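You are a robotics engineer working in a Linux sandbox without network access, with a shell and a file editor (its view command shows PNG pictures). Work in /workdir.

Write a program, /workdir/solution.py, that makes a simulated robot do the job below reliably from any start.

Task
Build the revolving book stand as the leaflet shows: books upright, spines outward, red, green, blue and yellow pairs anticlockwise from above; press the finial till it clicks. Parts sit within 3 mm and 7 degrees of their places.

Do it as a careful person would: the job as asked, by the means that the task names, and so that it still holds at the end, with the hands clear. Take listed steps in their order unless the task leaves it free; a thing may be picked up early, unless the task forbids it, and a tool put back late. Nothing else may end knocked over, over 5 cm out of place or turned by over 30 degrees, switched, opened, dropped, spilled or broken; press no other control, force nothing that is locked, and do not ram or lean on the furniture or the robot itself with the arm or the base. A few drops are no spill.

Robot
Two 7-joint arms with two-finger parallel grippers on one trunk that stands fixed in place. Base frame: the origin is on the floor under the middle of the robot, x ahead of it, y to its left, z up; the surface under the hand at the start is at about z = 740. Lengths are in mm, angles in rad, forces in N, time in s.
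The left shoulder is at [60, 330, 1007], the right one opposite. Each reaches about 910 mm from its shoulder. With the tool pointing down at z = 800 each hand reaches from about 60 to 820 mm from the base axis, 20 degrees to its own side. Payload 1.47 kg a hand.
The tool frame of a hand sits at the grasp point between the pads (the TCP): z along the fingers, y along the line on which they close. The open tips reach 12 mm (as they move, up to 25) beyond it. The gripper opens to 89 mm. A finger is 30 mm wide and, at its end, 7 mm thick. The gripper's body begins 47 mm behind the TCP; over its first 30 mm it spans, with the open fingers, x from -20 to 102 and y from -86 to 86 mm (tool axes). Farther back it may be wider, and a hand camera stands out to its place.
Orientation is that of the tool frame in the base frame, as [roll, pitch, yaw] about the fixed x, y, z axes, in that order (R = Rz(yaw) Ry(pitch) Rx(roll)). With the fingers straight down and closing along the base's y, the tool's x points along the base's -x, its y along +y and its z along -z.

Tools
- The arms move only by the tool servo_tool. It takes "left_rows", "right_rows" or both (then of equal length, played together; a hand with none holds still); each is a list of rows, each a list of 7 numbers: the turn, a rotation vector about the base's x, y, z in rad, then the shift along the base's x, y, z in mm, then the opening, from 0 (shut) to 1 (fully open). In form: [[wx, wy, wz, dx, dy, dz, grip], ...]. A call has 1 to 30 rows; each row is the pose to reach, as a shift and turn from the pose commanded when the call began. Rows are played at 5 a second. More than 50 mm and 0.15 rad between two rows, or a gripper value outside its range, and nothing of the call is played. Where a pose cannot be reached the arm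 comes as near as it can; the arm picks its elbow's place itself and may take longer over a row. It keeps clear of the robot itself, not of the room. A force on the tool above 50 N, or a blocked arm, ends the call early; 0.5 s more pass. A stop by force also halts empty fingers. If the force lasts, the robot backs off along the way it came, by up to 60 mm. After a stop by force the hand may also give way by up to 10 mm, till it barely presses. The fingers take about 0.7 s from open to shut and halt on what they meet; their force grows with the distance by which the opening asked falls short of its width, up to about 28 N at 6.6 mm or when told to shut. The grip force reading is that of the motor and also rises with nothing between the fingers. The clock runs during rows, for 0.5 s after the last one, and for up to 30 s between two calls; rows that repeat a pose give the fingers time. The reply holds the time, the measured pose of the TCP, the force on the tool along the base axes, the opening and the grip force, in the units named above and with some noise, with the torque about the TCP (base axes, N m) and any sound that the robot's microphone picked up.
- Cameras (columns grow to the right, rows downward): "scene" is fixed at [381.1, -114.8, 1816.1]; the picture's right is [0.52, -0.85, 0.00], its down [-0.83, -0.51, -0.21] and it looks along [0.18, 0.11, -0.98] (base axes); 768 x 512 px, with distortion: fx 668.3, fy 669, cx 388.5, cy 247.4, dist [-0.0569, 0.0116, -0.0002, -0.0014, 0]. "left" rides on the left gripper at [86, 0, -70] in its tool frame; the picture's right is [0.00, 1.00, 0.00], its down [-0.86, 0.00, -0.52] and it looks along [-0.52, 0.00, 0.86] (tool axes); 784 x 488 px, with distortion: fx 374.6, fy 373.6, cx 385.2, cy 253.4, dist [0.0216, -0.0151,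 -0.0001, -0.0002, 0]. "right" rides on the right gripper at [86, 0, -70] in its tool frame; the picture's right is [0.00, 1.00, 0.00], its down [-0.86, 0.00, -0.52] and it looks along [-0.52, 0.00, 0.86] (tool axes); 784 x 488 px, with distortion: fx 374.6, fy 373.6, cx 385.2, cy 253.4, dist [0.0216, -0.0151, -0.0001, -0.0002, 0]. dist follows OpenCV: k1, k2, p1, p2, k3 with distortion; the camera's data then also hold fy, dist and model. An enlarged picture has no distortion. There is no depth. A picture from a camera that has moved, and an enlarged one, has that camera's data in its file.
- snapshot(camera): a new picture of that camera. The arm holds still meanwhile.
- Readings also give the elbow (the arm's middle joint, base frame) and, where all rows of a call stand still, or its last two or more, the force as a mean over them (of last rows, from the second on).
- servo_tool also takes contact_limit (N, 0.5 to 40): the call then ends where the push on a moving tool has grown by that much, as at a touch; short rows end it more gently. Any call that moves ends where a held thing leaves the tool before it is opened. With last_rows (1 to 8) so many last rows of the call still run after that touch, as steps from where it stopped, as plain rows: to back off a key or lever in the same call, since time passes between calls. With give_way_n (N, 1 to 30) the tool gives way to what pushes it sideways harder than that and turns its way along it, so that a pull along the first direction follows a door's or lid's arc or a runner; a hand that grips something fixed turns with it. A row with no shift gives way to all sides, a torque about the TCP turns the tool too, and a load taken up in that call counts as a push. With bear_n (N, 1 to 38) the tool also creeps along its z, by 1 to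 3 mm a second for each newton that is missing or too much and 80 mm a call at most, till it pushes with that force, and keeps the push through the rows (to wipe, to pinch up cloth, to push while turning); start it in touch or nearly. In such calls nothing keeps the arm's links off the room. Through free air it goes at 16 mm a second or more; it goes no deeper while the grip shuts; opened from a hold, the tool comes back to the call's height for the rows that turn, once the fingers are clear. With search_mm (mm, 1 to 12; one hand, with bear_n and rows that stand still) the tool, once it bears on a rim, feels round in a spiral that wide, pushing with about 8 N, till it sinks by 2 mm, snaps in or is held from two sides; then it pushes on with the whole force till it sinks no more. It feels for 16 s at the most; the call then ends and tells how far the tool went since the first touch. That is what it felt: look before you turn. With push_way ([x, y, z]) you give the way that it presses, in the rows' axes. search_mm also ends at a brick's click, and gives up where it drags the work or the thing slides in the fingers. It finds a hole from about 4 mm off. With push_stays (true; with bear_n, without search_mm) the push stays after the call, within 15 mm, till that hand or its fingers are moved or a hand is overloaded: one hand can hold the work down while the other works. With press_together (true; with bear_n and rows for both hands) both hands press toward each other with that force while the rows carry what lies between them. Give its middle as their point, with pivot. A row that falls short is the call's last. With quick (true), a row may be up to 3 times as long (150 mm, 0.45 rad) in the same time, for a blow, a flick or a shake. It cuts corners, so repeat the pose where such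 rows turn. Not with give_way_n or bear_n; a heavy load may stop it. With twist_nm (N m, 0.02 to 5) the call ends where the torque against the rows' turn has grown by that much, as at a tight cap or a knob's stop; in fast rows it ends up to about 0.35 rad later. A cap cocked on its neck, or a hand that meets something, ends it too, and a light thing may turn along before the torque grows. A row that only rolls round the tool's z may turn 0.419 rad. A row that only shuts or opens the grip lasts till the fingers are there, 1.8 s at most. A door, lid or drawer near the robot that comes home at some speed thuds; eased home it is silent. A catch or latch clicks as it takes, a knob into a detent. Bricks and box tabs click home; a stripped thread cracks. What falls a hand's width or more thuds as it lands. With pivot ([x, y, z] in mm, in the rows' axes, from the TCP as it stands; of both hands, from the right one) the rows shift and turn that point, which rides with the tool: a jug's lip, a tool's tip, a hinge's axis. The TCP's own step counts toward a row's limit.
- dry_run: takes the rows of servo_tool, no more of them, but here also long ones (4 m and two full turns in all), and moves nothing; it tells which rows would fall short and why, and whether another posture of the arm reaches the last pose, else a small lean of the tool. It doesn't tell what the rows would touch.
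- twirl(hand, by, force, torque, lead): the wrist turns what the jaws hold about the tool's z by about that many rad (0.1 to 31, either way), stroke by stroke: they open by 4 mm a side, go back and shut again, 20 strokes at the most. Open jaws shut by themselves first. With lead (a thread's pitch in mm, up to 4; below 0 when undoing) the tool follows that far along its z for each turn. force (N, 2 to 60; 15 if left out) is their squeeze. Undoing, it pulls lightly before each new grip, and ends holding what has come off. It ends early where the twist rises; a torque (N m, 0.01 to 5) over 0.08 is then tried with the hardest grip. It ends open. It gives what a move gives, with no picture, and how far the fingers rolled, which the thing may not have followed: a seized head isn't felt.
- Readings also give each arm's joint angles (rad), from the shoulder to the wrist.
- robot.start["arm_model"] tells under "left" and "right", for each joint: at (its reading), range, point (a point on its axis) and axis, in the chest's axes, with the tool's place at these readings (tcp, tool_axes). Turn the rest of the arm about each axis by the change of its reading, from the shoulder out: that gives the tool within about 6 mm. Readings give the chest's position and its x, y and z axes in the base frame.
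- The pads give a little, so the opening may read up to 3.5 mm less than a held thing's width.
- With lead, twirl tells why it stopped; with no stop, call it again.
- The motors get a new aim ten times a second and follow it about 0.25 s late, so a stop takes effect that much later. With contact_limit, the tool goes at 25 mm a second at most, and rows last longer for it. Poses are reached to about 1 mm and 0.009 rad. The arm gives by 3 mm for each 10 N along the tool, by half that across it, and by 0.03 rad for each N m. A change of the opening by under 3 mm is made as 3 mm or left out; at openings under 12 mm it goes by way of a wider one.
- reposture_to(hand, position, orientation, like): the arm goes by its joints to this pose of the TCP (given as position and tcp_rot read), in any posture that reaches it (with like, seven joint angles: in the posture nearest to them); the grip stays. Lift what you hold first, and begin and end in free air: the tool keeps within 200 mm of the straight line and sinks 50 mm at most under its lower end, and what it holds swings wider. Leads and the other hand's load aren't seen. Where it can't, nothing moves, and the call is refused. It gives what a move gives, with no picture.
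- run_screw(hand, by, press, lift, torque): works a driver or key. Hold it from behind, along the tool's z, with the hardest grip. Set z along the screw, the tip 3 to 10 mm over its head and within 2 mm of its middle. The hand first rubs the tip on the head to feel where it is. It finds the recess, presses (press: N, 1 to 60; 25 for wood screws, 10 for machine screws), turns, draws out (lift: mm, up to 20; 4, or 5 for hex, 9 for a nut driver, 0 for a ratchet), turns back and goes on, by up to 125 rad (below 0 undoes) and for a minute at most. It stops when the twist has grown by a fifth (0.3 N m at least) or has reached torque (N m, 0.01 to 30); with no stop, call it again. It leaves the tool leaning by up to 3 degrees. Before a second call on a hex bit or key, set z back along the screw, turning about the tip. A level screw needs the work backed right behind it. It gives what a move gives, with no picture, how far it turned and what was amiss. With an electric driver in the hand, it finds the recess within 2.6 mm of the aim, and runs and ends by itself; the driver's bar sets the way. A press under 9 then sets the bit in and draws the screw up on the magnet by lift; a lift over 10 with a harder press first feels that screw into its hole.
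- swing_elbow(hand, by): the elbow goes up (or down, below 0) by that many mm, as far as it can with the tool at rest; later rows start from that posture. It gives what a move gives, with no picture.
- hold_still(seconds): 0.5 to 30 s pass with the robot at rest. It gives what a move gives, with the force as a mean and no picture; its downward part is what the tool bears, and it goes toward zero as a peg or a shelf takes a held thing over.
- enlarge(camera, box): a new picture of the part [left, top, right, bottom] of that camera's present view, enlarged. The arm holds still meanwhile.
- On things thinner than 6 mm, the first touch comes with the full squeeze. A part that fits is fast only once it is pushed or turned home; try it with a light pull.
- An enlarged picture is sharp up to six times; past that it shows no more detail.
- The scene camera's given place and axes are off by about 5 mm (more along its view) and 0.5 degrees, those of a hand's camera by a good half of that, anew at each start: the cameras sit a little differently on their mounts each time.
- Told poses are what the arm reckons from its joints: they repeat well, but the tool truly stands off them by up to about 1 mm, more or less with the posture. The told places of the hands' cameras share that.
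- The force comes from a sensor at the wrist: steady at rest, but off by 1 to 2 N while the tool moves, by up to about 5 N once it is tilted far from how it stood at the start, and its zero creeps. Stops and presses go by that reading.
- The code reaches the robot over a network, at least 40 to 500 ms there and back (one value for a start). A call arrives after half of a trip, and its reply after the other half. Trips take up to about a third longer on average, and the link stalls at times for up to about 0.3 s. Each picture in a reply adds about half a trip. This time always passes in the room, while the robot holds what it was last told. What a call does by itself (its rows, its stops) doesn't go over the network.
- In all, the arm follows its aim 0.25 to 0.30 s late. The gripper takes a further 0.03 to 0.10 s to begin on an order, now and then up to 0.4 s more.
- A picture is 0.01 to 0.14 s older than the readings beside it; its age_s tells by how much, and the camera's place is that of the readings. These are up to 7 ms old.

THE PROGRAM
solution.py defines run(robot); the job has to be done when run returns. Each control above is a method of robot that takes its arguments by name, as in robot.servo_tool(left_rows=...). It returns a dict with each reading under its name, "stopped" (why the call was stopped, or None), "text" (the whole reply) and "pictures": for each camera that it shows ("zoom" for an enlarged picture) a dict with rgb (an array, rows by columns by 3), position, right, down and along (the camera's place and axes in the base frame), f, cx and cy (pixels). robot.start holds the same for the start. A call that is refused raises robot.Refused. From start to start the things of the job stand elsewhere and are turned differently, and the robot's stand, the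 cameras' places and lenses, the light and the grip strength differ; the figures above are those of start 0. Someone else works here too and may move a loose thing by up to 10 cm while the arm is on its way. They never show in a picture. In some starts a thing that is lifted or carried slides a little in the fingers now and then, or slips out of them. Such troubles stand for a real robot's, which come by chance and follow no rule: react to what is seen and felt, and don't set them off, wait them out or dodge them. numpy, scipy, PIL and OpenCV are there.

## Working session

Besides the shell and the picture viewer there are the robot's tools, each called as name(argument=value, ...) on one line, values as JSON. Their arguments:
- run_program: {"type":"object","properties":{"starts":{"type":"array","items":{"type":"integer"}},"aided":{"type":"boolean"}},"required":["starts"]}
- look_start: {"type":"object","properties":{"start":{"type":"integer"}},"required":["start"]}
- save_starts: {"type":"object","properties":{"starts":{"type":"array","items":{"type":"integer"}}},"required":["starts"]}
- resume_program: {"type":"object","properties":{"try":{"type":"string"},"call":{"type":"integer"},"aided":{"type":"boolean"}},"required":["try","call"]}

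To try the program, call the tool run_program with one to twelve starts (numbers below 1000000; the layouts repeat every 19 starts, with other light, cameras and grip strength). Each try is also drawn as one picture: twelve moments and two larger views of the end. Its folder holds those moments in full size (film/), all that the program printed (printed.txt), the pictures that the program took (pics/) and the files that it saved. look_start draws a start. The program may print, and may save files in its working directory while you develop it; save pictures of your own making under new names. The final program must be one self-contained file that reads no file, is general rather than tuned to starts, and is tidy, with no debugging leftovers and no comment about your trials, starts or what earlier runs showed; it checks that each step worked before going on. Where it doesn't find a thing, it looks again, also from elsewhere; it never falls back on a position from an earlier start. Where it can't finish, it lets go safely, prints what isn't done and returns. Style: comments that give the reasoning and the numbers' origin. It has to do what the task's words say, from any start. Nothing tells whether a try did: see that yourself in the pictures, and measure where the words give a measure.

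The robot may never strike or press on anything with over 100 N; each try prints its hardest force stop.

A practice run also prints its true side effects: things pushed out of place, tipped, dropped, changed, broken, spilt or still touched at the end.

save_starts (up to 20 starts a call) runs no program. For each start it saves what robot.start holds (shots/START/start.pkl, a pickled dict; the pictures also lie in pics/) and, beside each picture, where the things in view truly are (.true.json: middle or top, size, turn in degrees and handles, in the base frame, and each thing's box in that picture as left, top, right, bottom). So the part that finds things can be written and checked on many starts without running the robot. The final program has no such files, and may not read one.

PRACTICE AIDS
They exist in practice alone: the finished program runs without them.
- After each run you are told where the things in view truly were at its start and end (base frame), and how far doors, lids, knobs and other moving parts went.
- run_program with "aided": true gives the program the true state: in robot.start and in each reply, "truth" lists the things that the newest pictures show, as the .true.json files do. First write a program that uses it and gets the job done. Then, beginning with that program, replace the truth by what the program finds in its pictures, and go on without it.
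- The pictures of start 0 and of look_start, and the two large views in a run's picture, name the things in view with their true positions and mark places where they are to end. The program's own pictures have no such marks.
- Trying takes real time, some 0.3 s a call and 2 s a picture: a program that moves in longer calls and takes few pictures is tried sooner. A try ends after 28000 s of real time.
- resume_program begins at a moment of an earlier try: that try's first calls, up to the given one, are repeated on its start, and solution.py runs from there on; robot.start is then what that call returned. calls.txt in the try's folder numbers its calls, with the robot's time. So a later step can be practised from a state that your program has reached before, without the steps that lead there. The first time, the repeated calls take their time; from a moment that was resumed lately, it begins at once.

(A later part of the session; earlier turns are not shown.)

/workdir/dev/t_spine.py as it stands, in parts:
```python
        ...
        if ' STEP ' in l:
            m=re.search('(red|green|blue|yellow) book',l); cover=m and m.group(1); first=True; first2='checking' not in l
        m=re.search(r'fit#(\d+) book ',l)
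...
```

```bash
cd /workdir && cat src/30_bench.py
```

```text
# ---------------------------------------------------------------------------------------------
# The workbench: what stands where, and taking things up.
# ---------------------------------------------------------------------------------------------

# Where the TCP goes (x, y, heading) for the pictures that cover each arm's half of the table.
LOOKOUTS = {"left": [(330, 290, -0.4), (400, 20, 0.3), (580, 130, 0.0), (520, 330, -1.5)],
            "right": [(330, -480, 0.4), (330, -200, -0.3), (600, -250, 0.0), (530, -520, 1.5)]}
FINDERS = {FOOT: find_foot, LOWER_DECK: find_lower_deck, TOP_DECK: find_top_deck, PARTITION: find_partitions,
           RING: find_ring, FINIAL: find_finial, BOOK: find_books, POST: find_posts}
PARTS_OF = {"left": list(FINDERS)[:6], "right": list(FINDERS)[6:]}
KIT = ([(shape, None) for shape in [FOOT, RING, LOWER_DECK, TOP_DECK, FINIAL] + [PARTITION, POST] * 4]
       + [(BOOK, cover) for cover in PAIRS * 2])
# The support of a fit from which a thing counts as seen, and the least that will do with other signs.
SEEN, FAINT = 0.45, 0.27
# Places on the lower deck, whose four sides are alike. The books' places come from fitting the
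# leaflet's drawings: spines flush with the partition's end.
SIDES = [upright([0, 0, 0], side * PI / 2) for side in range(4)]
PARTITION_SEATS = [side @ upright([*SLOT_AT, PLATE - SLOT_DEPTH]) for side in SIDES]
POST_SEATS = [side @ upright([HOLE_AT, HOLE_AT, PLATE - PIN_DEPTH]) for side in SIDES]
BOOK_SEATS = [[side @ upright([44.8, y, PLATE]) for y in (7.7, 39.6)] for side in SIDES]


def times_seen(thing, views):
    return sum(view.sees(thing.cloud).mean() for view in views)


def spot_lower_deck(views, table):
    """Until a camera's mount is known its views disagree by up to 10 mm, so each is asked alone."""
    plan, spread = Plan(views, table.boards, table.area), np.array([4, 4, 3, 0.01, 0.01, 0.04])
    fits = [best_fit(LOWER_DECK, pose, [view], spread) for _, pose in find_lower_deck(plan)
            for view in views if times_seen(Thing(LOWER_DECK, pose), [view]) > 0.7]
    if not fits:
        raise Trouble("no lower deck is in sight")
    return Thing(LOWER_DECK, max(fits, key=lambda fit: fit.support).pose)


class Bench:
    def __init__(self, robot):
        self.robot, self.left, self.right = robot, Hand(robot, "left"), Hand(robot, "right")
        self.loose, self.built = [], []
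        self.overviews = {"left": [], "right": []}
        self.table = None
        self.deck = None                    # the uppermost deck that is on the spindle
        self.site = None                    # where the stand was, while it is out of a fallen part's way
        self.working = self.trying = None   # the arm at work, and the pose it is going for
        # Within one step: where a lost part may well be, poses that failed, places that proved empty.
        self.hints, self.tried, self.doubted = [], [], []

    @property
    def spindle(self):
        hubs = [self.deck] if self.deck else self.loose_ones(FOOT)
        return at_height(hubs[0].pose.p, TABLE) if hubs else np.zeros(3)

    def loose_ones(self, shape, cover=None):
        return [thing for thing in self.loose if thing.shape is shape and cover in (None, thing.cover)]

    def built_at(self, shape, seat):
        return [thing for thing in self.built if thing.shape is shape and norm(thing.seat.p - seat.p) < 12]

    def others(self, *things):
        return [other for other in self.loose + self.built if other not in things]

    def obstacles(self, *ignored):
        return np.vstack([thing.cloud for thing in self.others(*ignored) + self.table.fixtures])

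    def missing(self):
        return list((Counter(KIT) - Counter((thing.shape, thing.cover) for thing in self.others())).elements())

    def highest(self, points):
        """The top of these points, of a tray, and of any missing part, which may stand anywhere."""
        return max([TRAY, *points[:, 2], *(TRAY + shape.size[2] for shape, _ in self.missing())])

    def lacks(self, hand):
        return any(shape in PARTS_OF[hand.side] for shape, _ in self.missing())

    def use(self, hand):
        """Only one arm works at a time; the other waits at its own side of the table."""
        if self.working not in (None, hand):
            self.park(self.working)
        self.working = hand

    def park(self, hand):
        hand.travel(tool_pose([300, 570 * hand.sign, 1060], 0.0))

    # ----- Looking -----

    def fit(self, thing, views, shift, rise, lean, yaw, guess=None):
        """Fits a thing whose place, height, lean and yaw are known to about these amounts."""
        guess = thing.at(guess or thing.pose)
        spread = np.sqrt(np.square([[shift, shift, rise], [lean, lean, yaw]]) @ guess.pose.R ** 2).ravel()
        spread[5] *= not isinstance(thing.shape, Turned)
        if thing.shape is PARTITION and lean < 0.02 and guess.stands:
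            spread[4] = 0.004    # it stands on its whole length, so it leans only sideways
        near = [other for other in self.others(thing, self.working.thing) if norm(other.middle - guess.middle) < 170]
        return best_fit(thing.shape, guess.pose, views, spread, thing.shape.middle, near)

    def recognise(self, thing, views, doubt=3.0, fallen=False):
        """Fits a thing that is known to within `doubt` mm and returns the support."""
        guesses, lean, yaw = [thing.pose], 0.015 if thing.shape in (POST, PARTITION) else 0.004, 0.015 * doubt
        if fallen or norm(thing.slant) > 0.03:
            lean = yaw = 0.1 if fallen else yaw
        if thing.shape is FINIAL and not fallen:
            # It is too small to tell from afar which way round it lies.
            floor = at_height(thing.middle, thing.bottom)
            guesses, yaw = guesses + [upright(floor)] + [lying_finial(floor, k * PI / 3) for k in range(6)], 0.35
        fit = max((self.fit(thing, views, doubt, 3, lean, yaw, guess) for guess in guesses), key=lambda f: f.support)
        if fit.support > FAINT:
            thing.pose = fit.pose
            thing.simplify()
        return fit.support

    def rest(self, thing, eye):
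        """Pictures tell lean and distance least well, so a thing that is nearly level at nearly the
        height of a known surface is put there, along the line of sight. A post that does not lie
        is in its rack or its hole, or leans in that hole's mouth."""
        holed, level = thing.shape is POST and thing.pose.R[2, 2] > 0.7, norm(thing.slant) < 0.035
        if level and not holed:
            thing.turn_by(thing.slant)
        sunk = holed * (PIN_DEPTH if thing.pose.R[2, 2] > 0.99 else 3.5)
        floors = [TABLE] * (not self.table.in_tray(thing.middle)) + [TRAY + 2 * holed, DECK_SEAT + PLATE - sunk]
        above, way = min(thing.bottom - floors, key=abs), thing.middle - eye
        if abs(above) < (8 if level else 4):
            thing.pose = thing.pose.shifted(-above * way / way[2])

    def read_book(self, book, views):
        """Tells a book's cover, turns its pose the right way round and up, and returns the support.
        Glare can wash a cover out, so what is known of the book holds unless the views gainsay it."""
        screens, lean, ways = self.others(book), 0.004 if norm(book.slant) < 0.03 else 0.03, []
        trust = 0.08 if book.cover else 0
        book.cover = cover_of(book, views, screens)
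        if not book.cover:
            return 0.0
        for way, bonus in ((book.at(book.pose), trust), (book.at(book.pose @ BOOK_REVERSED), 0)):
            if label_is_low(way, views, screens):
                way.turn_by([PI, 0, 0])
            fit = self.fit(book, views, 1.5, 2, lean, 0.03, way.pose)
            ways.append((fit.support + 0.3 * spine_evidence(book.at(fit.pose), views, screens) + bonus, fit))
        fit = max(ways, key=lambda pair: pair[0])[1]
        book.pose = fit.pose
        return fit.support

    def take_stock(self, views, shapes, fallen=False):
        """Looks for the missing things of these shapes: places that fit by colour, then by outline."""
        for shape in shapes:
            wanted = [cover for kind, cover in self.missing() if kind is shape]
            if not wanted:
                continue
            plan = Plan(views, self.others() + self.table.boards, self.table.area)
            trials = [(score, pose, False) for score, pose in FINDERS[shape](plan)]
            trials += [(0.55, hint.pose, False) for hint in self.hints + self.table.racked if hint.shape is shape]
            for cover in set(wanted) if fallen else []:
                known = self.others() + self.table.fixtures
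                rivals = {other for _, other in self.missing()} - {cover, None}
                poses = find_fallen(Thing(shape, Pose(), cover), views, known, rivals, self.table.area)
                if shape is POST:
                    poses += find_lying_posts(Plan(views, known, self.table.area))
                    poses += find_covered_posts(views, known, self.table.area, self.spindle)
                trials += [(score, pose, True) for score, pose in poses]
            rated = []
            for score, pose, anyhow in trials:
                thing = Thing(shape, pose)
                if not self.taken(thing):
                    support = self.recognise(thing, views, 3, anyhow)
                    if shape is BOOK and anyhow and support > FAINT:
                        support = self.read_book(thing, views)
                        support -= cloth_evidence(thing, views, self.others()) if thing.cover == "blue" else 0
                    # One view alone is easily fooled, as by a tray's rim seen end on.
                    score += support - 0.3 * max(1.8 - times_seen(thing, views), 0)
                    score -= 0.15 * sum(norm(place - thing.middle) < 10 for place in self.doubted)
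                    if support > FAINT and score > 1.0:
                        rated.append((score, thing))
            found = []
            for _, thing in sorted(rated, key=lambda pair: -pair[0]):
                if len(found) < len(wanted) and not self.taken(thing) and self.possible(thing):
                    found.append(thing)
                    self.loose.append(thing)
            for book in found if shape is BOOK else []:
                self.read_book(book, views)
                if not book.cover or sum(thing.cover == book.cover for thing in self.others()) > 2:
                    self.loose.remove(book)

    def taken(self, thing):
        """Whether a supposed thing is only a known one over again, or a drawing on the leaflet."""
        return (any(distances(thing.middle[None], board.cloud)[0] < 8 for board in self.table.boards)
                or any(norm(thing.middle - other.middle) < 20 and FOOT not in (other.shape, thing.shape)
                       for other in self.others()))

    def possible(self, thing):
        """Whether a thing can truly be there: not sunk into the table or into another part."""
        cloud = thing.cloud
        sunk = sum((gaps_to(cloud, other.pose, other.shape.boxes) == 0).mean() for other in self.others(thing))
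        return thing.bottom > TABLE - 7 and (thing.stands or thing.shape not in BROAD) and sunk < 0.15

    def restock(self, views, things, shapes, fallen):
        """Checks that these things are still where they were, and looks for those that are not."""
        for thing in things:
            if self.recognise(thing, views) < SEEN:
                self.loose.remove(thing)
        self.take_stock(views, shapes, fallen)

    def survey(self, hand, attempt=0):
        """Looks over an arm's half of the table, on later attempts from other places."""
        self.use(hand)
        aside = turn_z(2.4 * attempt)[:, 1] * 50 * (attempt > 1)
        views = []
        for x, y, heading in LOOKOUTS[hand.side]:
            lookout = tool_pose(aside + [x, y, 1070], heading, CAMERA_TILT)
            if not views and not self.overviews[hand.side]:
                hand.straighten(lookout)
            hand.travel(lookout, opening=0)
            views.append(hand.look())
        hand.balance = np.median([view.felt_balance() for view in views], axis=0)
        self.overviews[hand.side] = views
        self.review(hand, attempt > 0)

    def review(self, hand, fallen=False):
        """Lists what an arm's overviews show: its own parts, or after a mishap any that are missing."""
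        self.table = Table(self.overviews["left"] + self.overviews["right"])
        own = PARTS_OF[hand.side]
        self.restock(self.overviews[hand.side], [thing for thing in self.loose if thing.shape in own],
                     FINDERS if fallen else own, fallen)

    def look_round(self, hand, place, attempt=0):
        """Looks at a place from four sides, and finds out afresh what lies there."""
        views, points = [], self.obstacles()
        headings = np.array([-2.3, -0.77, 0.77, 2.3]) + 0.45 * np.sin(2.4 * attempt)
        for heading in hand.bearing(place) + headings * (1 if hand.wrist() < 0 else -1):
            # The place shows between the open fingers, which hide only the far corners.
            tool = tool_pose(at_height(place, 960) + 40 * turn_z(heading)[:, 0], heading)
            with suppress(OutOfReach):
                self.view_from(hand, points, tool, FULL_OPENING)
            views.append(hand.look())
        if self.deck and norm((self.spindle - place)[:2]) < 220:
            if self.see_stand(views) and self.deck.shape is LOWER_DECK:
                self.see_posts(views)
        self.restock(views, [thing for thing in self.loose if norm((thing.middle - place)[:2]) < 140], FINDERS, True)

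    def see_stand(self, views):
        """Measures the deck, which turns freely on its ring, with all that is on it; True if seen."""
        def likeness(pose):
            parts = [thing.at(pose @ thing.seat) for thing in self.built if thing.seat]
            return sum(np.r_[0, view.shows(part.colours[-1], part.cloud[part.cloud[:, 2] > TOP_SEAT - 35])].mean()
                       + Fit(part.shape, part.pose, [view], np.zeros(6)).support for part in parts for view in views)

        fit = self.fit(self.deck, views, 0.8, 0.5, 0.004, 0.04)
        pose = fit.pose
        if fit.support < 0.6:
            fit = max((self.fit(self.deck, views, 3, 0.5, 0.004, 0.08, self.deck.pose @ upright([0, 0, 0], yaw))
                       for yaw in np.arange(-0.7, 0.71, 0.14)), key=lambda fit: fit.support)
            # The deck looks the same after a quarter turn, but what stands on it does not.
            pose = max((fit.pose @ upright([0, 0, 0], k * PI / 2) for k in range(4)),
                       key=lambda pose: likeness(pose) - 0.3 * pose.angle_to(self.deck.pose))
        if fit.support < SEEN:
            return False
        self.deck.pose = pose
        for thing in self.built:
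            if thing.seat:
                thing.pose = pose @ thing.seat
        return True

    def see_deck(self, hand):
        view = hand.look(self.deck.cloud)
        if not self.see_stand([view]):
< truncated lines 264-369 >
...ing) < 5:
            view = hand.look()
            for other in self.others(thing, *self.built):
                if norm(other.middle - thing.middle) < 80 and self.recognise(other, [view], 1.5) > SEEN:
                    self.rest(other, view.camera.p)

    def pick(self, hand, thing):
        """Takes a thing by the chosen grasp and lifts it clear of its rack or neighbours."""
        grasp, way = self.trying, self.trying.way
        ready = grasp.shifted(way / way[2] * (hand.aim.p[2] - 12 - grasp.p[2]))
        if hand.aim.angle_to(ready) > 0.2:
            ready = grasp.shifted(way / way[2] * (thing.top + 10 - lowest(grasp, finger_boxes(grasp.opening))))
            hand.travel(hand.lifted(ready), opening=grasp.opening)
            blocked = hand.feel(ready, 25, 5)
        else:
            blocked = hand.go(ready, opening=grasp.opening)
        idle = hand.force, hand.twist
        if blocked or (hand.feel(grasp, 25, 5) and (hand.pose.p - grasp.p) @ way > 2.5):
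            raise Trouble(f"the fingers met something on their way to the {thing}")
        hand.set_opening(0)
        if not grasp.width - 3.5 < hand.opening < (grasp.opening if grasp.askew else grasp.width + 3.5):
            hand.set_opening(grasp.opening)
            raise Trouble(f"the fingers missed the {thing}")
        # The pads square the thing to the line on which they close, and centre it.
        closing = hand.pose.R[:, 1]
        thing.turn_by(np.cross(grasp.R[:, 1], closing) @ thing.pose.R)
        if thing.shape in SAME_UPSIDE_DOWN and thing.pose.R[:, 2] @ grasp.R[:, 2] > 0:
            thing.turn_by([0, PI, 0])
        hand.thing, hand.grasp, self.trying = thing, grasp, None
        hand.hold(thing.pose.shifted(closing * ((hand.pose.p - thing.middle) @ closing)))
        thing.home = thing.pose
        self.hints.append(thing.at(thing.home))
        self.trace_load(hand)
        under = self.covered(thing)
        if len(under):
            out = min((side.R[:, 0] * (78 - (under @ side.R[:, 0]).min()) for side in SIDES), key=norm)
            hand.feel(hand.aim.shifted(self.deck.pose.R @ out + UP), 25, 5)
        hand.draw_out(way, *idle)

    def take(self, user, thing, grasps=work_grasps):
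        """Takes a thing by one of `grasps`, after moving it or standing it up if none has room."""
        for _ in range(5):
            hand = self.fetcher(user, thing)
            self.use(hand)
            if self.hemmed_in(hand, thing, grasps) and self.give_way(hand, thing):
                continue
            self.sight(hand, thing, grasps)
            ready = self.choose(hand, thing, grasps)
            if not self.trying:
                self.make_room(hand, thing)
                continue
            self.pick(hand, thing)
            if ready and hand is user:
                return
            self.set_aside(hand)
            if thing.shape is BOOK and thing.home.R[2, 2] < 0.85:
                # Its label may have been out of sight while it lay.
                hand.travel(thing.pose @ tool_pose([90, 0, 200], 0.0) if thing.stands else hand.aim)
                self.read_book(thing, [hand.look(thing.cloud)])
        raise Trouble(f"the {thing} cannot be got ready")

    def make_room(self, hand, thing):
        """Puts aside a loose part that hems a thing in: one that frees it, or else the nearest.
        A post stays in its rack, as it cannot stand elsewhere."""
        def can_take(part, *without):
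            return bool(self.rate_grasps(hand, any_grasps(part), self.obstacles(part, *without)))
        near = [other for other in self.others(thing, *self.built) if norm(other.middle - thing.middle) < 130
                and not (other.shape in (FOOT, POST) and other.stands) and can_take(other)]
        if not near:
            self.tried = []
            raise Trouble(f"there is no room for the fingers round the {thing}")
        self.take(hand, max(near, key=lambda other: (can_take(thing, other), -norm(other.middle - thing.middle))),
                  any_grasps)
        self.set_aside(hand)

    def covered(self, thing):
        """Those points of a thing that are under the lower deck, in the deck's axes."""
        if not self.deck:
            return []
        points = self.deck.pose.inverse()(thing.cloud)
        return points[(abs(points[:, :2]) < 76).all(1) & (thing.cloud[:, 2] < DECK_SEAT)]

    def hemmed_in(self, hand, thing, grasps):
        """Whether a thing lies so close by the stand that there is no safe grasp. A post that is pinched
        askew swings round, and would lever at the foot."""
        if not self.deck or thing.bottom > DECK_SEAT or distances(self.spindle[None], thing.cloud)[0] > 115:
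            return False
        self.choose(hand, thing, grasps)
        grasp, self.trying = self.trying, None
        return not grasp or (grasp.askew and thing.shape is POST)

    def sites(self, hand):
        """Places to which a hand can slide the stand: the foot stays on bare felt, and the deck's corners,
        103 mm out, clear all that is tall."""
        places, bare = self.spots(self.built[0])
        points = self.obstacles(*self.built)
        return places[(bare > 76) & (distances(places, points[points[:, 2] > DECK_SEAT]) > 108)
                      & (distances(places, self.spindle[None]) < 100)
                      & (distances(places, SHOULDER[hand.side][None]) < 660)]

    def give_way(self, hand, thing):
        """Slides the stand away from a part that has fallen too close to it; False if it cannot."""
        places = np.vstack([self.spindle, self.sites(hand)])
        apart, awkward = distances(places, thing.middle[None]), self.awkwardness(places, self.built[0])
        gain = np.minimum(apart, 170) - 0.2 * distances(places, places[:1]) - 0.4 * awkward
        best = np.argmax(np.where(apart > apart[0] + 20, gain, -np.inf))
        if best:
            if self.site is None and awkward[best] > awkward[0] + 10:
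                self.site = self.spindle
            self.slide_stand(hand, places[best])
        return best > 0

    def slide_back(self, hand):
        """Returns a stand that had to give way toward its site, as far as there is room."""
        places = np.vstack([self.spindle, self.sites(hand)])
        apart = distances(places, self.site[None])
        if apart.min() < apart[0] - 10:
            self.slide_stand(hand, places[apart.argmin()])
        if apart.min() < 15:
            self.site = None

    def slide_stand(self, hand, place):
        """The stand is above the payload, so the hand takes only half its weight, by rising 2.5 mm against
        the arm's give. It moves along the closing line, so that the pads keep the spindle upright."""
        way = place - self.spindle
        heading = hand.bearing(self.spindle) + wrap(np.arctan2(-way[0], way[1]) - hand.bearing(self.spindle), PI)
        hand.travel(tool_pose(at_height(self.spindle, 980), heading), opening=30)
        self.see_deck(hand)
        grasp = tool_pose(at_height(self.spindle, self.deck.top + 2 + tip_reach(8)), heading)
        if hand.feel(grasp, 25, 4):
            raise Trouble("the fingers met something on their way to the spindle")
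        hand.set_opening(0)
        hand.go(grasp.shifted(UP * 2.5), speed=5)
        hand.feel(hand.aim.shifted(way), 15, 16)
        hand.go(hand.aim.shifted(-UP * 2.5), speed=5)
        for part in self.built:
            part.pose = part.pose.shifted(at_height(hand.pose.p - grasp.p, 0))
        hand.set_opening(30)
        hand.rise(CROSSING + 30)
        self.see_deck(hand)

    def fetcher(self, user, thing):
        """The other arm brings over what lies at the end of this one's reach, if only it can."""
        nearer = self.left if thing.middle[1] > 0 else self.right
        if nearer is not user and norm((thing.middle - SHOULDER[user.side])[:2]) > 600:
            points, kinds = self.obstacles(thing), (any_grasps(thing), askew_grasps(thing, self.spindle))
            for grasps, hand in itertools.product(kinds, (user, nearer)):
                if any(grasp.find_way(points) for _, grasp in self.rate_grasps(hand, grasps, points)):
                    return hand
        return user

    def fit_load(self, hand, shape, view, shift, swing, guess=None):
        """Fits the load, which may have shifted along and swung about the tool's axes by so much."""
        spread = (np.array([shift, swing]) @ abs(hand.held.R)).ravel()
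        return best_fit(shape, guess or hand.thing.pose, [view], spread, hand.held.inverse()(PADS))

    def trace_load(self, hand):
        """Notes where the load's crosswise edges show before it is lifted, to tell a slide by."""
        shape, view = hand.thing.shape, hand.look(hand.thing.cloud)
        fit = self.fit_load(hand, shape, view, [0.4, 0.5, 0.4], [0.005] * 3)
        if fit.support > SEEN:
            hand.hold(fit.pose)
        seen = Edges(shape, hand.thing.pose, view)
        for edges in (seen.traced(), np.c_[seen.points, seen.directions]):
            hand.trace = Shape(shape.name, None, [edges[abs(edges[:, 3:] @ hand.held.R[1]) > 0.6]], [], shape.boxes)
            if len(hand.trace.edges) > 12:
                break

    def see_load(self, hand):
        """Measures how the load sits now. Edges abound, so a slide is believed only if it explains
        three further samples, and any other shift, as from a knock, only if it explains eight."""
        view, slides, rated = hand.look(hand.thing.cloud), np.arange(1.2, 18, 0.3), []
        evidence = np.array([Edges(hand.trace, hand.slid(by), view).evidence() for by in slides])
        evidence *= evidence == ndimage.maximum_filter1d(evidence, 7)
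        for doubt, by, play in [(0, 0, 0.2), (8, 0, 2.5),
                                *[(3 + 0.1 * by, by, 0.2 + 0.06 * by) for by in slides[evidence.argsort()[-3:]]]]:
            fit = self.fit_load(hand, hand.trace, view, [play, 0, play], [0, play / 70, 0], hand.slid(by))
            rated.append((fit.edges[0].evidence() - doubt - 0.3 * fit.stretch, fit.pose))
        sunk = [hand.slid(by).shifted(-UP * sink) for by in (0, 5, 10) for sink in (0, 4, 8, 12, 16)]
        hand.hold(max(rated, key=lambda pair: pair[0])[1])
        if hand.thing.shape is TOP_DECK:
            # Held by its round boss, it can twist as well; its outline is plain enough for a free fit.
            fit = self.fit_load(hand, TOP_DECK, view, [0.5, 0.5, 1], [0.01, 0.01, 0.1])
        else:
            fit = self.fit_load(hand, hand.thing.shape, view, [0, 0.4, 0], [0.005, 0, 0.005])
        if hand.thing.shape is BOOK and fit.support < 0.65:
            # A book that sinks without swinging can mislead its trace, but not its whole outline.
            fit = max(fit, *(self.fit_load(hand, BOOK, view, [1.5, 0.4, 2], [0.005, 0.03, 0.005], guess)
                             for guess in sunk), key=lambda fit: fit.support)
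        if fit.support < FAINT:
            raise Trouble(f"the {hand.thing} does not sit in the fingers as it should")
        hand.hold(fit.pose)

    def put(self, hand, z, limit):
        """Lowers the load till it rests; True if that is at the height `z`. One that seems to stop
        short may only have slid down in the fingers."""
        hand.lower(z, limit)
        if hand.thing.pose.p[2] > z + 2.5:
            self.see_load(hand)
        return hand.thing.pose.p[2] < z + 3

    def set_down(self, hand, goal, level=CROSSING):
        """Carries the load over a level, and lets go once it rests. A heavy load that slides in the
        fingers feels like a touch, so an early touch counts only if it comes again at the same height."""
        thing, height = hand.thing, np.inf
        hand.travel(hand.lifted(hand.holding_at(goal), level), level=level)
        if not hand.feel(hand.holding_at(goal.shifted(UP * 24)), 25, 6):
            hand.settle(goal.shifted(UP * 22))
        while goal.p[2] + 3 < thing.pose.p[2] < height - 2:
            height = thing.pose.p[2]
            hand.lower(goal.p[2], 3)
        hand.release()
        hand.go(hand.aim.shifted(UP * 30), speed=60)
        hand.rise()

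    def spots(self, foot=None):
        """Places on the table, and how much bare felt there is round each, or would be without the foot."""
        places, bare = self.table.spots(self.spindle, 0 if not foot else 110 if self.deck else 75)
        stand = [foot, *self.built] if foot else []
        return places, np.minimum(bare, distances(places, self.obstacles(self.working.thing, *stand)))

    def awkwardness(self, places, foot):
        """By how many mm sites for the stand are too near to something tall, or too far for the arms to
        reach all round it."""
        points = self.obstacles(foot, *self.built)
        return (np.maximum(135 - distances(places, points[points[:, 2] > DECK_SEAT + 8]), 0)
                + np.maximum(distances(places, SHOULDER["left"][None]) - 610, 0)
                + np.maximum(distances(places, SHOULDER["right"][None]) - 540, 0))

    def set_aside(self, hand):
        """Puts the load on a roomy spot, away from the stand to be, turned so that the arm that
        builds it in can take it."""
        thing, (places, bare) = hand.thing, self.spots()
        user = self.left if thing.shape in PARTS_OF["left"] else self.right
        points = np.vstack([self.obstacles(thing)] + [TOP_DECK.cloud + at_height(self.spindle, z)
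                                                      for z in np.linspace(DECK_SEAT, TOP_SEAT, 3)])
        lack = (3 * np.maximum(thing.shape.size.max() / 2 + 20 - bare, 0)
                + np.maximum(200 - distances(places, self.spindle[None]), 0)
                + np.maximum(90 - distances(places, points[points[:, 2] > DECK_SEAT + 8]), 0)
                + np.maximum(abs(distances(places, SHOULDER[user.side][None]) - 470) - 160, 0)
                + np.maximum(distances(places, SHOULDER[hand.side][None]) - 680, 0)
                + 0.02 * distances(places, thing.middle[None]))
        rated = []
        for _ in range(6):
            place, least = places[lack.argmin()], lack.min()
            lack[distances(places, place[None]) < 60] = 999
            for heading in np.arange(12) * PI / 6:
                tool = tool_pose(place, heading, hand.grasp.set_tilt)
                there = thing.at(tool @ hand.held)
                tool = tool.shifted(place - at_height(there.middle, there.bottom))
                there = thing.at(tool @ hand.held)
                there.simplify()
                room = hand.room(points, tool, hand.grasp.opening)
                later = self.rate_grasps(user, work_grasps(there), points)
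                rated.append((room + 20 * min(room, 4) - hand.strain(tool) - 0.5 * least - 20 * self.failures(tool, 60)
                              + (later[0][0] if later else -15), tool))
        self.trying = hand.best_of(rated, 25)
        self.set_down(hand, self.trying @ hand.held)
        thing.simplify()
        self.rest(thing, thing.middle + UP)
```

```bash
cd /workdir && cat src/20_hand.py; cat dev/mk.sh dev/go.sh
```

```text
# ---------------------------------------------------------------------------------------------
# One arm with its gripper and camera.
# ---------------------------------------------------------------------------------------------

# Fingertips and loads cross the table at this height, which clears the finished stand.
CROSSING = SPINDLE_TOP + 25


class Hand:
    """One arm, moved by whole poses in the base frame."""

    def __init__(self, robot, side):
        self.robot, self.side, self.sign = robot, side, 1 if side == "left" else -1
        self.mount = Pose()             # how the camera truly sits, in its told axes
        self.balance = np.ones(3)
        self.thing = self.held = None   # the load, and its pose in the tool frame
        self.grasp = self.trace = None  # how it was taken, and where its edges showed just then
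        self.asked_opening = FULL_OPENING
        self.clicked = self.stuck = False
        self.read(robot.start)
        self.aim = self.pose            # rows count from the commanded pose, so it is tracked here
        self.wide = View(robot.start["pictures"][side], self)
        self.from_camera = self.wide.told.inverse() @ self.pose

    def read(self, reply):
        def value(name):
            return reply[f"{self.side}_{name}"]
        self.reply = reply
        self.note(Pose(value("position"), Rotation.from_euler("xyz", value("tcp_rot")).as_matrix()))
        self.force, self.twist = np.array(value("ft_force"), float), value("moment")[2]
        self.opening = float(value("opening"))
        self.joints = np.array(value("joint angles"), float)
        self.clicked |= any(sound in str(reply.get("heard")) for sound in ("snap", "click"))

    def note(self, pose):
        self.pose = pose
        if self.thing:
            self.thing.pose = pose @ self.held

    def look(self, points=None):
        """A new view. The arm still settles by some 0.3 mm after a move, which the camera's place tells."""
        picture = self.picture(points)
        camera = camera_pose(picture)
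        self.from_camera = self.from_camera.toward(camera.inverse() @ self.pose, 0.1)
        self.note(camera @ self.from_camera)
        return View(picture, self)

    def picture(self, points):
        """Enlarged round the given points, if there are any."""
        if points is not None:
            pixels = self.wide.project((self.wide.tool @ self.pose.inverse())(points))
            size = np.array(self.wide.size, float)
            low, high = np.clip(pixels.min(0) - 25, 0, size), np.clip(pixels.max(0) + 25, 0, size)
            half = size / 2 * max(((high - low) / size).max(), 1 / 6)
            if half[0] < 0.45 * size[0]:
                middle = np.clip((low + high) / 2, half, size - half)
                box = np.r_[middle - half, middle + half].tolist()
                return self.robot.enlarge(camera=self.side, box=box)["pictures"]["zoom"]
        return self.robot.snapshot(camera=self.side)["pictures"][self.side]

    def bearing(self, point):
        d = point - SHOULDER[self.side]
        return np.arctan2(d[1], d[0])

    def beside(self, tool, by):
        """The pose shifted along its closing line, to the side nearer the shoulder."""
        return tool.shifted(tool.R[:, 1] * np.copysign(by, tool.R[:, 1] @ (SHOULDER[self.side] - tool.p)))

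    def spare_reach(self, tool):
        """By the arm's model the wrist lies 247 mm behind the TCP and 76 mm toward the shoulder,
        and at most 649 mm from it."""
        along, way = tool.R[:, 2], tool.p - 247 * tool.R[:, 2] - SHOULDER[self.side]
        return 649 - np.hypot(way @ along, norm(np.cross(way, along)) - 76)

    def within_reach(self, tool):
        for _ in range(3):
            tool = tool.shifted(turn_z(self.bearing(tool.p))[:, 0] * min(self.spare_reach(tool) - 6, 0))
        return tool

    def wrist(self, tool=None):
        """The last joint's angle, anticlockwise from above, now or foreseen for a pose. It is zero
        with the camera facing away from the forearm and ends at 3.05 rad either way."""
        now = self.joints[6] * self.sign
        if tool is None:
            return now
        return wrap(now + tool.yaw - self.aim.yaw - self.bearing(tool.p) + self.bearing(self.aim.p))

    def strain(self, tool):
        """How awkward a pose is. The wrist bends with ease only to point the tool away from the arm."""
        ahead, aside, _ = tool.R[:, 2] @ turn_z(self.bearing(tool.p))
        return abs(self.wrist(tool)) + 3 * abs(aside) + 6 * max(-ahead, 0)

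    def room(self, points, tool, opening):
        """The least margin of a pose, up to 15 mm: to these points, the table, and the arm's limits."""
        return min(15, clearance(points, tool, opening), lowest(tool, BODY_BOXES) - TRAY,
                   self.spare_reach(tool) - 4, 50 * (2.95 - abs(self.wrist(tool))))

    def rows(self, poses):
        """Poses as rows, whose turns run on smoothly past half a revolution."""
        rows, by = [], np.zeros(3)
        for pose in poses:
            short = turn_vector(pose.R @ self.aim.R.T)
            by = short if norm(short - by) < PI else short - 2 * PI * unit(short)
            rows.append(np.r_[by.round(3), (pose.p - self.aim.p).round(1), self.asked_opening / FULL_OPENING])
        return np.array(rows)

    def reaches(self, tool):
        """On the way to a tilted pose the wrist may pass straight and swing to its end, so the robot is asked."""
        if tool.R[2, 2] < -0.95:
            return True
        start = self.lifted(self.aim)
        rows = self.rows([start, *self.leg(start, self.lifted(tool), 220)[::-3][::-1], tool])
        return "fall short" not in self.robot.dry_run(**{f"{self.side}_rows": rows.tolist()})["text"]

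    def best_of(self, rated, margin):
        """The best of some rated poses, or one up to `margin` worse if only that is in reach."""
        rated = sorted(rated, key=lambda pair: -pair[0])[:20]
        return next((tool for worth, tool in rated if worth > rated[0][0] - margin and self.reaches(tool)), rated[0][1])

    def play(self, poses, **options):
        """Plays poses as rows; True if a touch or a force stopped them."""
        while poses:
            rows, poses, start = self.rows(poses[:20]), poses[20:], self.aim
            self.read(self.robot.servo_tool(**{f"{self.side}_rows": rows.tolist()}, **options))
            by, shift, stopped = rows[-1, :3], rows[-1, 3:6], self.reply["stopped"] or ""
            if self.thing and (self.opening < self.grasp.width / 2 or "left the tool" in stopped):
                thing, self.thing, self.aim = self.thing, None, self.pose
                raise Trouble(f"the {thing} slipped out of the fingers")
            if stopped and "contact_limit" not in options:
                self.aim = self.pose
            else:
                # After a touch the commanded pose lies on the line, as far along as the tool got.
                share = (self.pose.p - start.p) @ shift / (shift @ shift + 1e-9) if stopped else 1
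                self.aim = Pose(start.p + share * shift, turn(np.clip(share, 0, 1) * by) @ start.R)
            if stopped:
                return True
        return False

    def leg(self, start, stop, speed, via=()):
        """A way in steps of one row, turning in the sense that keeps the wrist off its end."""
        by = self.wrist(stop) - self.wrist(start) + self.bearing(stop.p) - self.bearing(start.p)
        lean = turn_vector(turn_z(-by) @ stop.R @ start.R.T)
        corners = np.vstack([start.p, *via, stop.p])
        run = np.r_[0, np.linalg.norm(np.diff(corners, axis=0), axis=1).cumsum()]
        count = int(max(run[-1] / (speed / 5), np.hypot(by, norm(lean)) / 0.14)) + 1
        return [self.within_reach(Pose([np.interp(share * run[-1], run, axis) for axis in corners.T],
                                       turn_z(share * by) @ turn(share * lean) @ start.R))
                for share in np.arange(1, count + 1) / count]

    def go(self, stop, via=(), speed=220.0, opening=None):
        """Moves through free air, by way of the points `via`. If the arm falls short it is off
        the planned way, so it feels its way over the rest."""
        if opening is not None:
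            self.asked_opening = opening
        poses, force = self.leg(self.aim, stop, speed, via), self.force
        for care in ({}, {"contact_limit": 8}):
            if self.play(poses + poses[-1:], **care):
                raise Trouble(f"the {self.side} arm was stopped: {self.reply['stopped']}")
            if norm(self.pose.p - self.aim.p) < 5 and self.pose.angle_to(self.aim) < 0.04:
                # Readings scatter round the commanded pose, so leaning on them keeps the reckoning true.
                self.aim = self.aim.toward(self.pose, 0.15)
                return
            self.aim = self.pose
            if norm(self.force) > norm(force) + 8:
                raise Trouble(f"the {self.side} arm met something")
            self.ease()
            poses = self.leg(self.aim, stop, speed / 2)
        self.stuck = True
        raise OutOfReach(f"the {self.side} arm fell short of its aim")

    def feel(self, tool, speed, limit):
        """Moves until the push has grown by `limit`; True if it did."""
        return self.play(self.leg(self.aim, tool, speed), contact_limit=limit)

    def set_opening(self, opening):
        self.asked_opening = min(opening, FULL_OPENING)
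        self.play([self.aim])

    def lifted(self, tool, level=CROSSING):
        """The pose raised till fingers, camera and load are above a level."""
        low = lowest(tool, finger_boxes(18) + BODY_BOXES)
        if self.thing:
            low = min(low, self.thing.at(tool @ self.held).bottom)
        return tool.shifted(UP * max(level - low, 0))

    def rise(self, level=CROSSING):
        if self.lifted(self.aim, level).p[2] > self.aim.p[2] + 1:
            self.go(self.lifted(self.aim, level))

    def travel(self, tool, opening=None, level=CROSSING):
        """Up, across and down."""
        self.rise(level)
        upper, fore, bend = self.joints[[2, 4, 5]]
        if self.stuck or abs(fore) > 2.4 or (not self.thing and (abs(upper) > PI / 2 or bend < 0)):
            self.untangle()
        self.ease()
        self.go(self.lifted(tool, level), opening=opening)
        self.ease()
        if tool.p[2] < self.aim.p[2] - 1:
            self.go(tool)

    def untangle(self):
        """An arm that has turned over, or whose wrist is bent backward, soon meets a joint's end.
        Near the shoulder every posture is in reach, and there is room to change it."""
        self.rise()
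        near = tool_pose(SHOULDER[self.side] + 300 * turn_z(self.bearing(self.aim.p))[:, 0], heading_of(self.aim))
        near, self.stuck = self.lifted(near, CROSSING + 50), False
        self.play(self.leg(self.aim, near, 200))
        self.aim = self.pose
        self.raise_elbow()
        self.straighten(near)

    def ease(self):
        """The elbow creeps sideways, most of all in tilted work, till some joint meets its end.
        The roll of the upper arm and of the forearm, zero with the elbow upright, tell of that."""
        upper, fore = abs(self.joints[[2, 4]])
        if (upper > 0.6 or fore > 0.3) and upper < PI / 2:
            self.raise_elbow()

    def raise_elbow(self):
        with suppress(self.robot.Refused):
            self.read(self.robot.swing_elbow(hand=self.side, by=150))

    def straighten(self, tool):
        """Goes by the joints to a pose, with the elbow upright over the arm."""
        bearing = self.bearing(tool.p)
        like = np.array([-self.sign * bearing, -0.2, 0, 2, 0, 1.3, self.sign * wrap(heading_of(tool) - bearing)])
        try:
            self.read(self.robot.reposture_to(hand=self.side, position=tool.p.tolist(), like=like.tolist(),
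                                              orientation=Rotation.from_matrix(tool.R).as_euler("xyz").tolist()))
            self.aim = self.pose if self.reply["stopped"] else tool
        except self.robot.Refused:
            # With a load the robot finds no such way. Rows roll the forearm only while the wrist is bent.
            self.follow(np.r_[like[:4], np.clip(self.joints[4], -2.8, 2.8), 0.7, 0])
            self.follow(like)
            self.go(tool)

    def follow(self, joints):
        """Plays as rows the way that the tool takes, by the arm's model, as the joints go to these angles."""
        model, poses = self.robot.start["arm_model"][self.side], []
        for angles in np.linspace(self.joints, joints, int(abs(joints - self.joints).sum() / 0.08) + 2):
            pose = Pose(model["tcp"], np.transpose(model["tool_axes"]))
            for point, axis, by in reversed(list(zip(model["point"], model["axis"], angles - model["at"]))):
                pose = Pose(point, turn(by * np.array(axis))) @ Pose(point).inverse() @ pose
            poses.append(pose.shifted(self.reply["chest position"]))
        self.play(poses)
        self.aim = self.pose

    def hold(self, pose):
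        """Notes that the load is now at this pose."""
        self.thing.pose, self.held = pose, self.pose.inverse() @ pose

    def slid(self, by):
        """Where the load would be after sliding by about so many mm. It sinks, and if it hangs to
        one side it swings down too; friction holds it as if at 19 mm from the pads' middle."""
        down = -self.pose.R[2] * (1, 0, 1)
        swing = np.cross(self.held(self.thing.shape.middle) - PADS, down) * (0, 1, 0) / 19 ** 2
        return nudged(self.pose, np.r_[down, swing] * by / (1 + 50 * norm(swing)), PADS) @ self.held

    def holding_at(self, goal):
        """The tool's pose that puts the load at `goal`."""
        return goal @ self.held.inverse()

    def settle(self, goal, within=0.6):
        """Brings the load's underside to `goal`. The joints move in steps worth up to 1 mm, while
        the readings are good to 0.1 mm, so the aim is nudged till a step falls near enough."""
        self.go(self.holding_at(goal), speed=120)
        for _ in range(4):
            miss = at_height(goal.p - self.thing.pose.p, 0)
            if norm(miss) < within:
                break
            self.play([self.aim.shifted(0.5 * miss)])

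    def lower(self, z, limit=4.0):
        """Lowers the load till it rests, which should be at the height `z`. Stops come 0.3 s late,
        so the first and last millimetres, where a touch is likely, go slowly."""
        for stop, speed, push in ((max(self.thing.pose.p[2] - 9, z + 4), 7, limit), (z + 4, 25, 2 * limit),
                                  (z - 4, 7, limit)):
            way = self.thing.pose.p[2] - stop
            if way > 1 and self.feel(self.aim.shifted(-UP * way), speed, push):
                break

    def draw_out(self, way, idle_force, idle_twist):
        """Lifts the load in short steps. Twisted by half a degree, a part binds in its rack and would
        take the tray along, so the hand yields whenever it bears 2 N more than the part's weight."""
        start, thing = self.aim, self.thing
        for _ in range(14):
            pull, risen = self.force - idle_force, (self.aim.p - start.p) @ way
            if -pull[2] > WEIGHTS.get(thing.shape, 0.5) + 2:
                self.go(Pose(self.aim.p - min(risen, 5) * way + at_height(0.2 * pull, 0),
                             turn_z(0.004 * np.sign(self.twist - idle_twist)) @ self.aim.R))
            elif risen < 22:
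                self.go(self.aim.shifted(way * (4 + risen)), speed=60)
            else:
                return
        self.feel(start, 15, WEIGHTS.get(thing.shape, 0.5) + 12)
        self.release()
        raise Trouble(f"the {thing} is stuck")

    def release(self, opening=None):
        self.thing = None
        self.set_opening(opening or self.grasp.opening)
#!/bin/bash
# concatenates src/*.py (and any extra files) into solution.py
cd /workdir; python3 - "$@" <<'P'
import sys,glob
parts=[open(f).read().strip('\n') for f in sorted(glob.glob('src/*.py'))+sys.argv[1:]]
s='\n\n\n'.join(parts)+'\n'
compile(s,'solution.py','exec')
open('solution.py','w').write(s)
open('dev/sol.py','w').write('\n\n\n'.join(parts[:len(parts)-len(sys.argv)+1])+'\n')
P
#!/bin/bash
# go.sh [stop step name] [checkpoint file] : builds the logging version
cd /workdir; python3 - "$@" <<'Q'
import sys,base64,os
a=sys.argv[1:]+['','']
open('dev/_cfg.py','w').write('_SKIP=%r\n_STOP=%r\n_CK=%r\n'%(os.environ.get('SKIP','@'),a[0],base64.b64encode(open(a[1],'rb').read()).decode() if a[1] else ''))
Q
dev/mk.sh dev/_cfg.py dev/harness.py dev/x_model.py dev/drive.py
```

```bash
cd /workdir && sed -n 260,372p src/30_bench.py; grep -h "attempt [0-9]*:" runs/065_start*/printed.txt | sed -e 's/^.*PRINT//' | cut -c1-140 | sed -E 's/(red|green|blue|yellow) //g; s/[0-9]+//g' | sort | uniq -c | sort -rn | head -40
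```

```text
    def see_deck(self, hand):
        view = hand.look(self.deck.cloud)
        if not self.see_stand([view]):
            raise Trouble("the stand is not where it was")
        return view

    def see_posts(self, views):
        """A falling part can make a post jump in its hole and keel over. One with under half the usual
        support of 0.7 counts as missing, and a missing one may lean any way out of an empty hole."""
        for seat in POST_SEATS:
            for post in self.built_at(POST, seat):
                if times_seen(post, views) > 1.5 and self.fit(post, views, 0.5, 0.5, 0.015, 0.015).support < 0.35:
                    self.built.remove(post)
            if (POST, None) in self.missing() and not self.built_at(POST, seat):
                self.hints.append(Thing(POST, self.deck.pose @ seat))
                for yaw, lean in itertools.product(np.arange(18) * PI / 9, (0.3, 0.6, 0.9)):
                    guess = self.deck.pose @ seat @ Pose(4 * UP, turn_z(yaw) @ turn([0, lean, 0]))
                    fit = best_fit(POST, guess, views, np.array([1.5, 1.5, 1.5, 0.1, 0.1, 0]), 2 * UP, self.others())
                    if fit.support > SEEN and norm(fit.step[:3]) < 5:
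                        self.hints.append(Thing(POST, fit.pose))

    def view_from(self, hand, points, tool, opening):
        """Travels to a pose for a picture, drawing back from the leaflet if need be."""
        tool = hand.lifted(hand.within_reach(tool))
        while clearance(points, tool, opening) < 20:
            tool = tool.shifted([-10, 0, 5])
        hand.travel(tool, opening=opening)

    def calibrate_on(self, hand, deck):
        """Looks at the lower deck from four sides and from one step back."""
        self.use(hand)
        bearing, height = hand.bearing(deck.pose.p), max(deck.pose.p[2] + 190, CROSSING + 25)
        fits = []
        for heading, back in ((-2.2, 0), (-0.7, 0), (0, 100), (0.8, 0), (2.3, 0)):
            place = at_height(deck.pose.p, height + back / 4) - back * turn_z(bearing)[:, 0]
            hand.travel(tool_pose(place, bearing + heading), opening=48)
            fits.append(self.fit(deck, [hand.look()], 5, 4, 0.01, 0.04))
            if fits[-1].support < 0.65:
                raise Trouble("the lower deck is not where it was seen")
            deck.pose = fits[-1].pose
        deck.pose, misfit = calibrate(hand, fits, DECK_SEAT if self.deck else TRAY)
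        if misfit > 1.0:
            hand.mount = Pose()
            raise Trouble("the views of the lower deck disagree")

    # ----- Taking things up and putting them down -----

    def failures(self, tool, within):
        return sum(norm(tool.p - other.p) < within and tool.angle_to(other) < 0.4 for other in self.tried)

    def rate_grasps(self, hand, grasps, points, least_room=1.5):
        """Those grasps that have room and have not failed twice, the best first, with their worth."""
        rated = []
        for grasp in grasps:
            room, tries = hand.room(points, grasp.shifted(UP * grasp.by_touch), grasp.opening), self.failures(grasp, 12)
            if room > least_room and tries < 2:
                rated.append((min(room, 12) + 4 * min(room, 2.5) - grasp.cost - 6 * tries - hand.strain(grasp)
                              - 1.2 * abs(hand.wrist(grasp) - hand.wrist()), grasp))
        return sorted(rated, key=lambda pair: -pair[0])

    def choose(self, hand, thing, grasps):
        """Settles on a grasp; True if it is one of `grasps`, not just one to move the thing by.
        One that the arm is said to fall short of is tried only when there is no other."""
        points, choices = self.obstacles(thing), []
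        for kind, least_room in ((grasps, 1.5), (any_grasps, 0.5), (partial(askew_grasps, spindle=self.spindle), 0.5)):
            rated = self.rate_grasps(hand, kind(thing), points, least_room)
            rated = list(itertools.islice((pair for pair in rated if pair[1].find_way(points)), 20))
            if rated:
                self.trying = hand.best_of(rated, 20)
                if hand.reaches(self.trying):
                    return kind is grasps
                choices.append((self.trying, kind is grasps))
        self.trying, wanted = choices[0] if choices else (None, False)
        return wanted

    def lost(self, thing):
        self.loose.remove(thing)
        self.doubted.append(thing.middle)
        return Trouble(f"the {thing.shape.name} is not where it was seen")

    def sight(self, hand, thing, grasps):
        """Looks closely from beside and then from just above the grasp. Where the two lines of sight
        cross is the thing's height. The closer look comes last, as things may be moved meanwhile."""
        points, eyes, lines = self.obstacles(thing), [], []
        for first in (True, False):
            self.choose(hand, thing, grasps)
            outward = np.arctan2(*(thing.middle - self.spindle)[1::-1]) + len(self.tried)
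            grasp = self.trying or Grasp(tool_pose(thing.middle, outward), 30, 40)
            tool = tool_pose(at_height(grasp([0, 0, 20]), thing.top + 45), heading_of(grasp))
            if first:
                self.view_from(hand, points, hand.beside(tool, 45).shifted(35 * UP), grasp.opening)
            else:
                while clearance(points, tool, grasp.opening) < 15:
                    tool = tool.shifted(5 * UP)
                hand.travel(tool, opening=grasp.opening)
            view, cover = hand.look(np.vstack([thing.cloud + 6 * first, thing.cloud - 6 * first])), thing.cover
            support = self.recognise(thing, [view], 3 if first else 1.5)
            if first and cover and support > FAINT:
                support = self.read_book(thing, [view])
            if support < SEEN or thing.cover != cover:
                raise self.lost(thing)
            eyes.append(view.camera.p)
            lines.append(thing.middle - view.camera.p)
        share = np.linalg.lstsq(np.c_[lines[0], -lines[1]], eyes[1] - eyes[0], rcond=None)[0][1]
        thing.pose = thing.pose.shifted((share - 1) * lines[1])
        self.rest(thing, eyes[1])
        if not self.possible(thing):
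            raise self.lost(thing)
        if hand.room(points, grasp, grasp.opening) < 5:
            view = hand.look()
            for other in self.others(thing, *self.built):
                if norm(other.middle - thing.middle) < 80 and self.recognise(other, [view], 1.5) > SEEN:
     11 book , attempt : the book slipped out of the fingers
      7 post , attempt : the post slipped out of the fingers
      6 post , attempt : the right arm fell short of its aim
      1 the lower deck, attempt : the lower deck slipped out of the fingers
      1 the lower deck, attempt : the finial slipped out of the fingers
      1 the lower deck, attempt : the finial is not where it was seen
      1 the lower deck, attempt : no finial is in sight
      1 the foot, attempt : the foot is not where it was seen
      1 the finial, attempt : the finial slipped out of the fingers
      1 post , attempt : the post does not sit in its place
      1 partition , attempt : the partition slipped out of the fingers
      1 book , attempt : the post is not where it was seen
      1 book , attempt : the post does not sit in its place
      1 book , attempt : the fingers met something on their way to the book
      1 book , attempt : the book is not where it was seen
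      1 book , attempt : the book does not go down onto the deck
      1 book , attempt : the book cannot be got ready
```

```bash
cd /workdir && for d in runs/06[15]_start* runs/05[245]_start*; do n=$(grep -ho "attempt [0-9]*:" $d/printed.txt | sed 's/[^0-9]//g' | sort -n | tail -1); echo -n "$(basename $d):$n "; done; echo; grep -n "PRINT\|PICK\|STEP" runs/065_start229/printed.txt | cut -c1-170 | sed -n 1,120p | grep -n -i "green\|PRINT" | head -40
```

```text
061_start209: 061_start210:1 061_start211:1 061_start212:2 061_start213: 061_start214:12 061_start215: 061_start216: 061_start217:1 061_start218: 061_start219:2 061_start220: 065_start221:1 065_start222: 065_start223:2 065_start224:2 065_start225:1 065_start226:4 065_start227:2 065_start228:1 065_start229:4 065_start230:1 065_start231:1 065_start232:6 052_start173: 052_start174: 052_start175:1 052_start176: 052_start177:1 052_start178:1 052_start179:1 052_start180:1 052_start181: 052_start182: 052_start183:1 052_start184: 054_start185:2 054_start186: 054_start187: 054_start188:2 054_start189: 054_start190:1 054_start191:1 054_start192: 054_start193:1 054_start194:1 054_start195: 054_start196:1 055_start197:1 055_start198:1 055_start199: 055_start200:1 055_start201: 055_start202: 055_start203:12 055_start204:12 055_start205:1 055_start206:2 055_start207:1 055_start208:2 
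```

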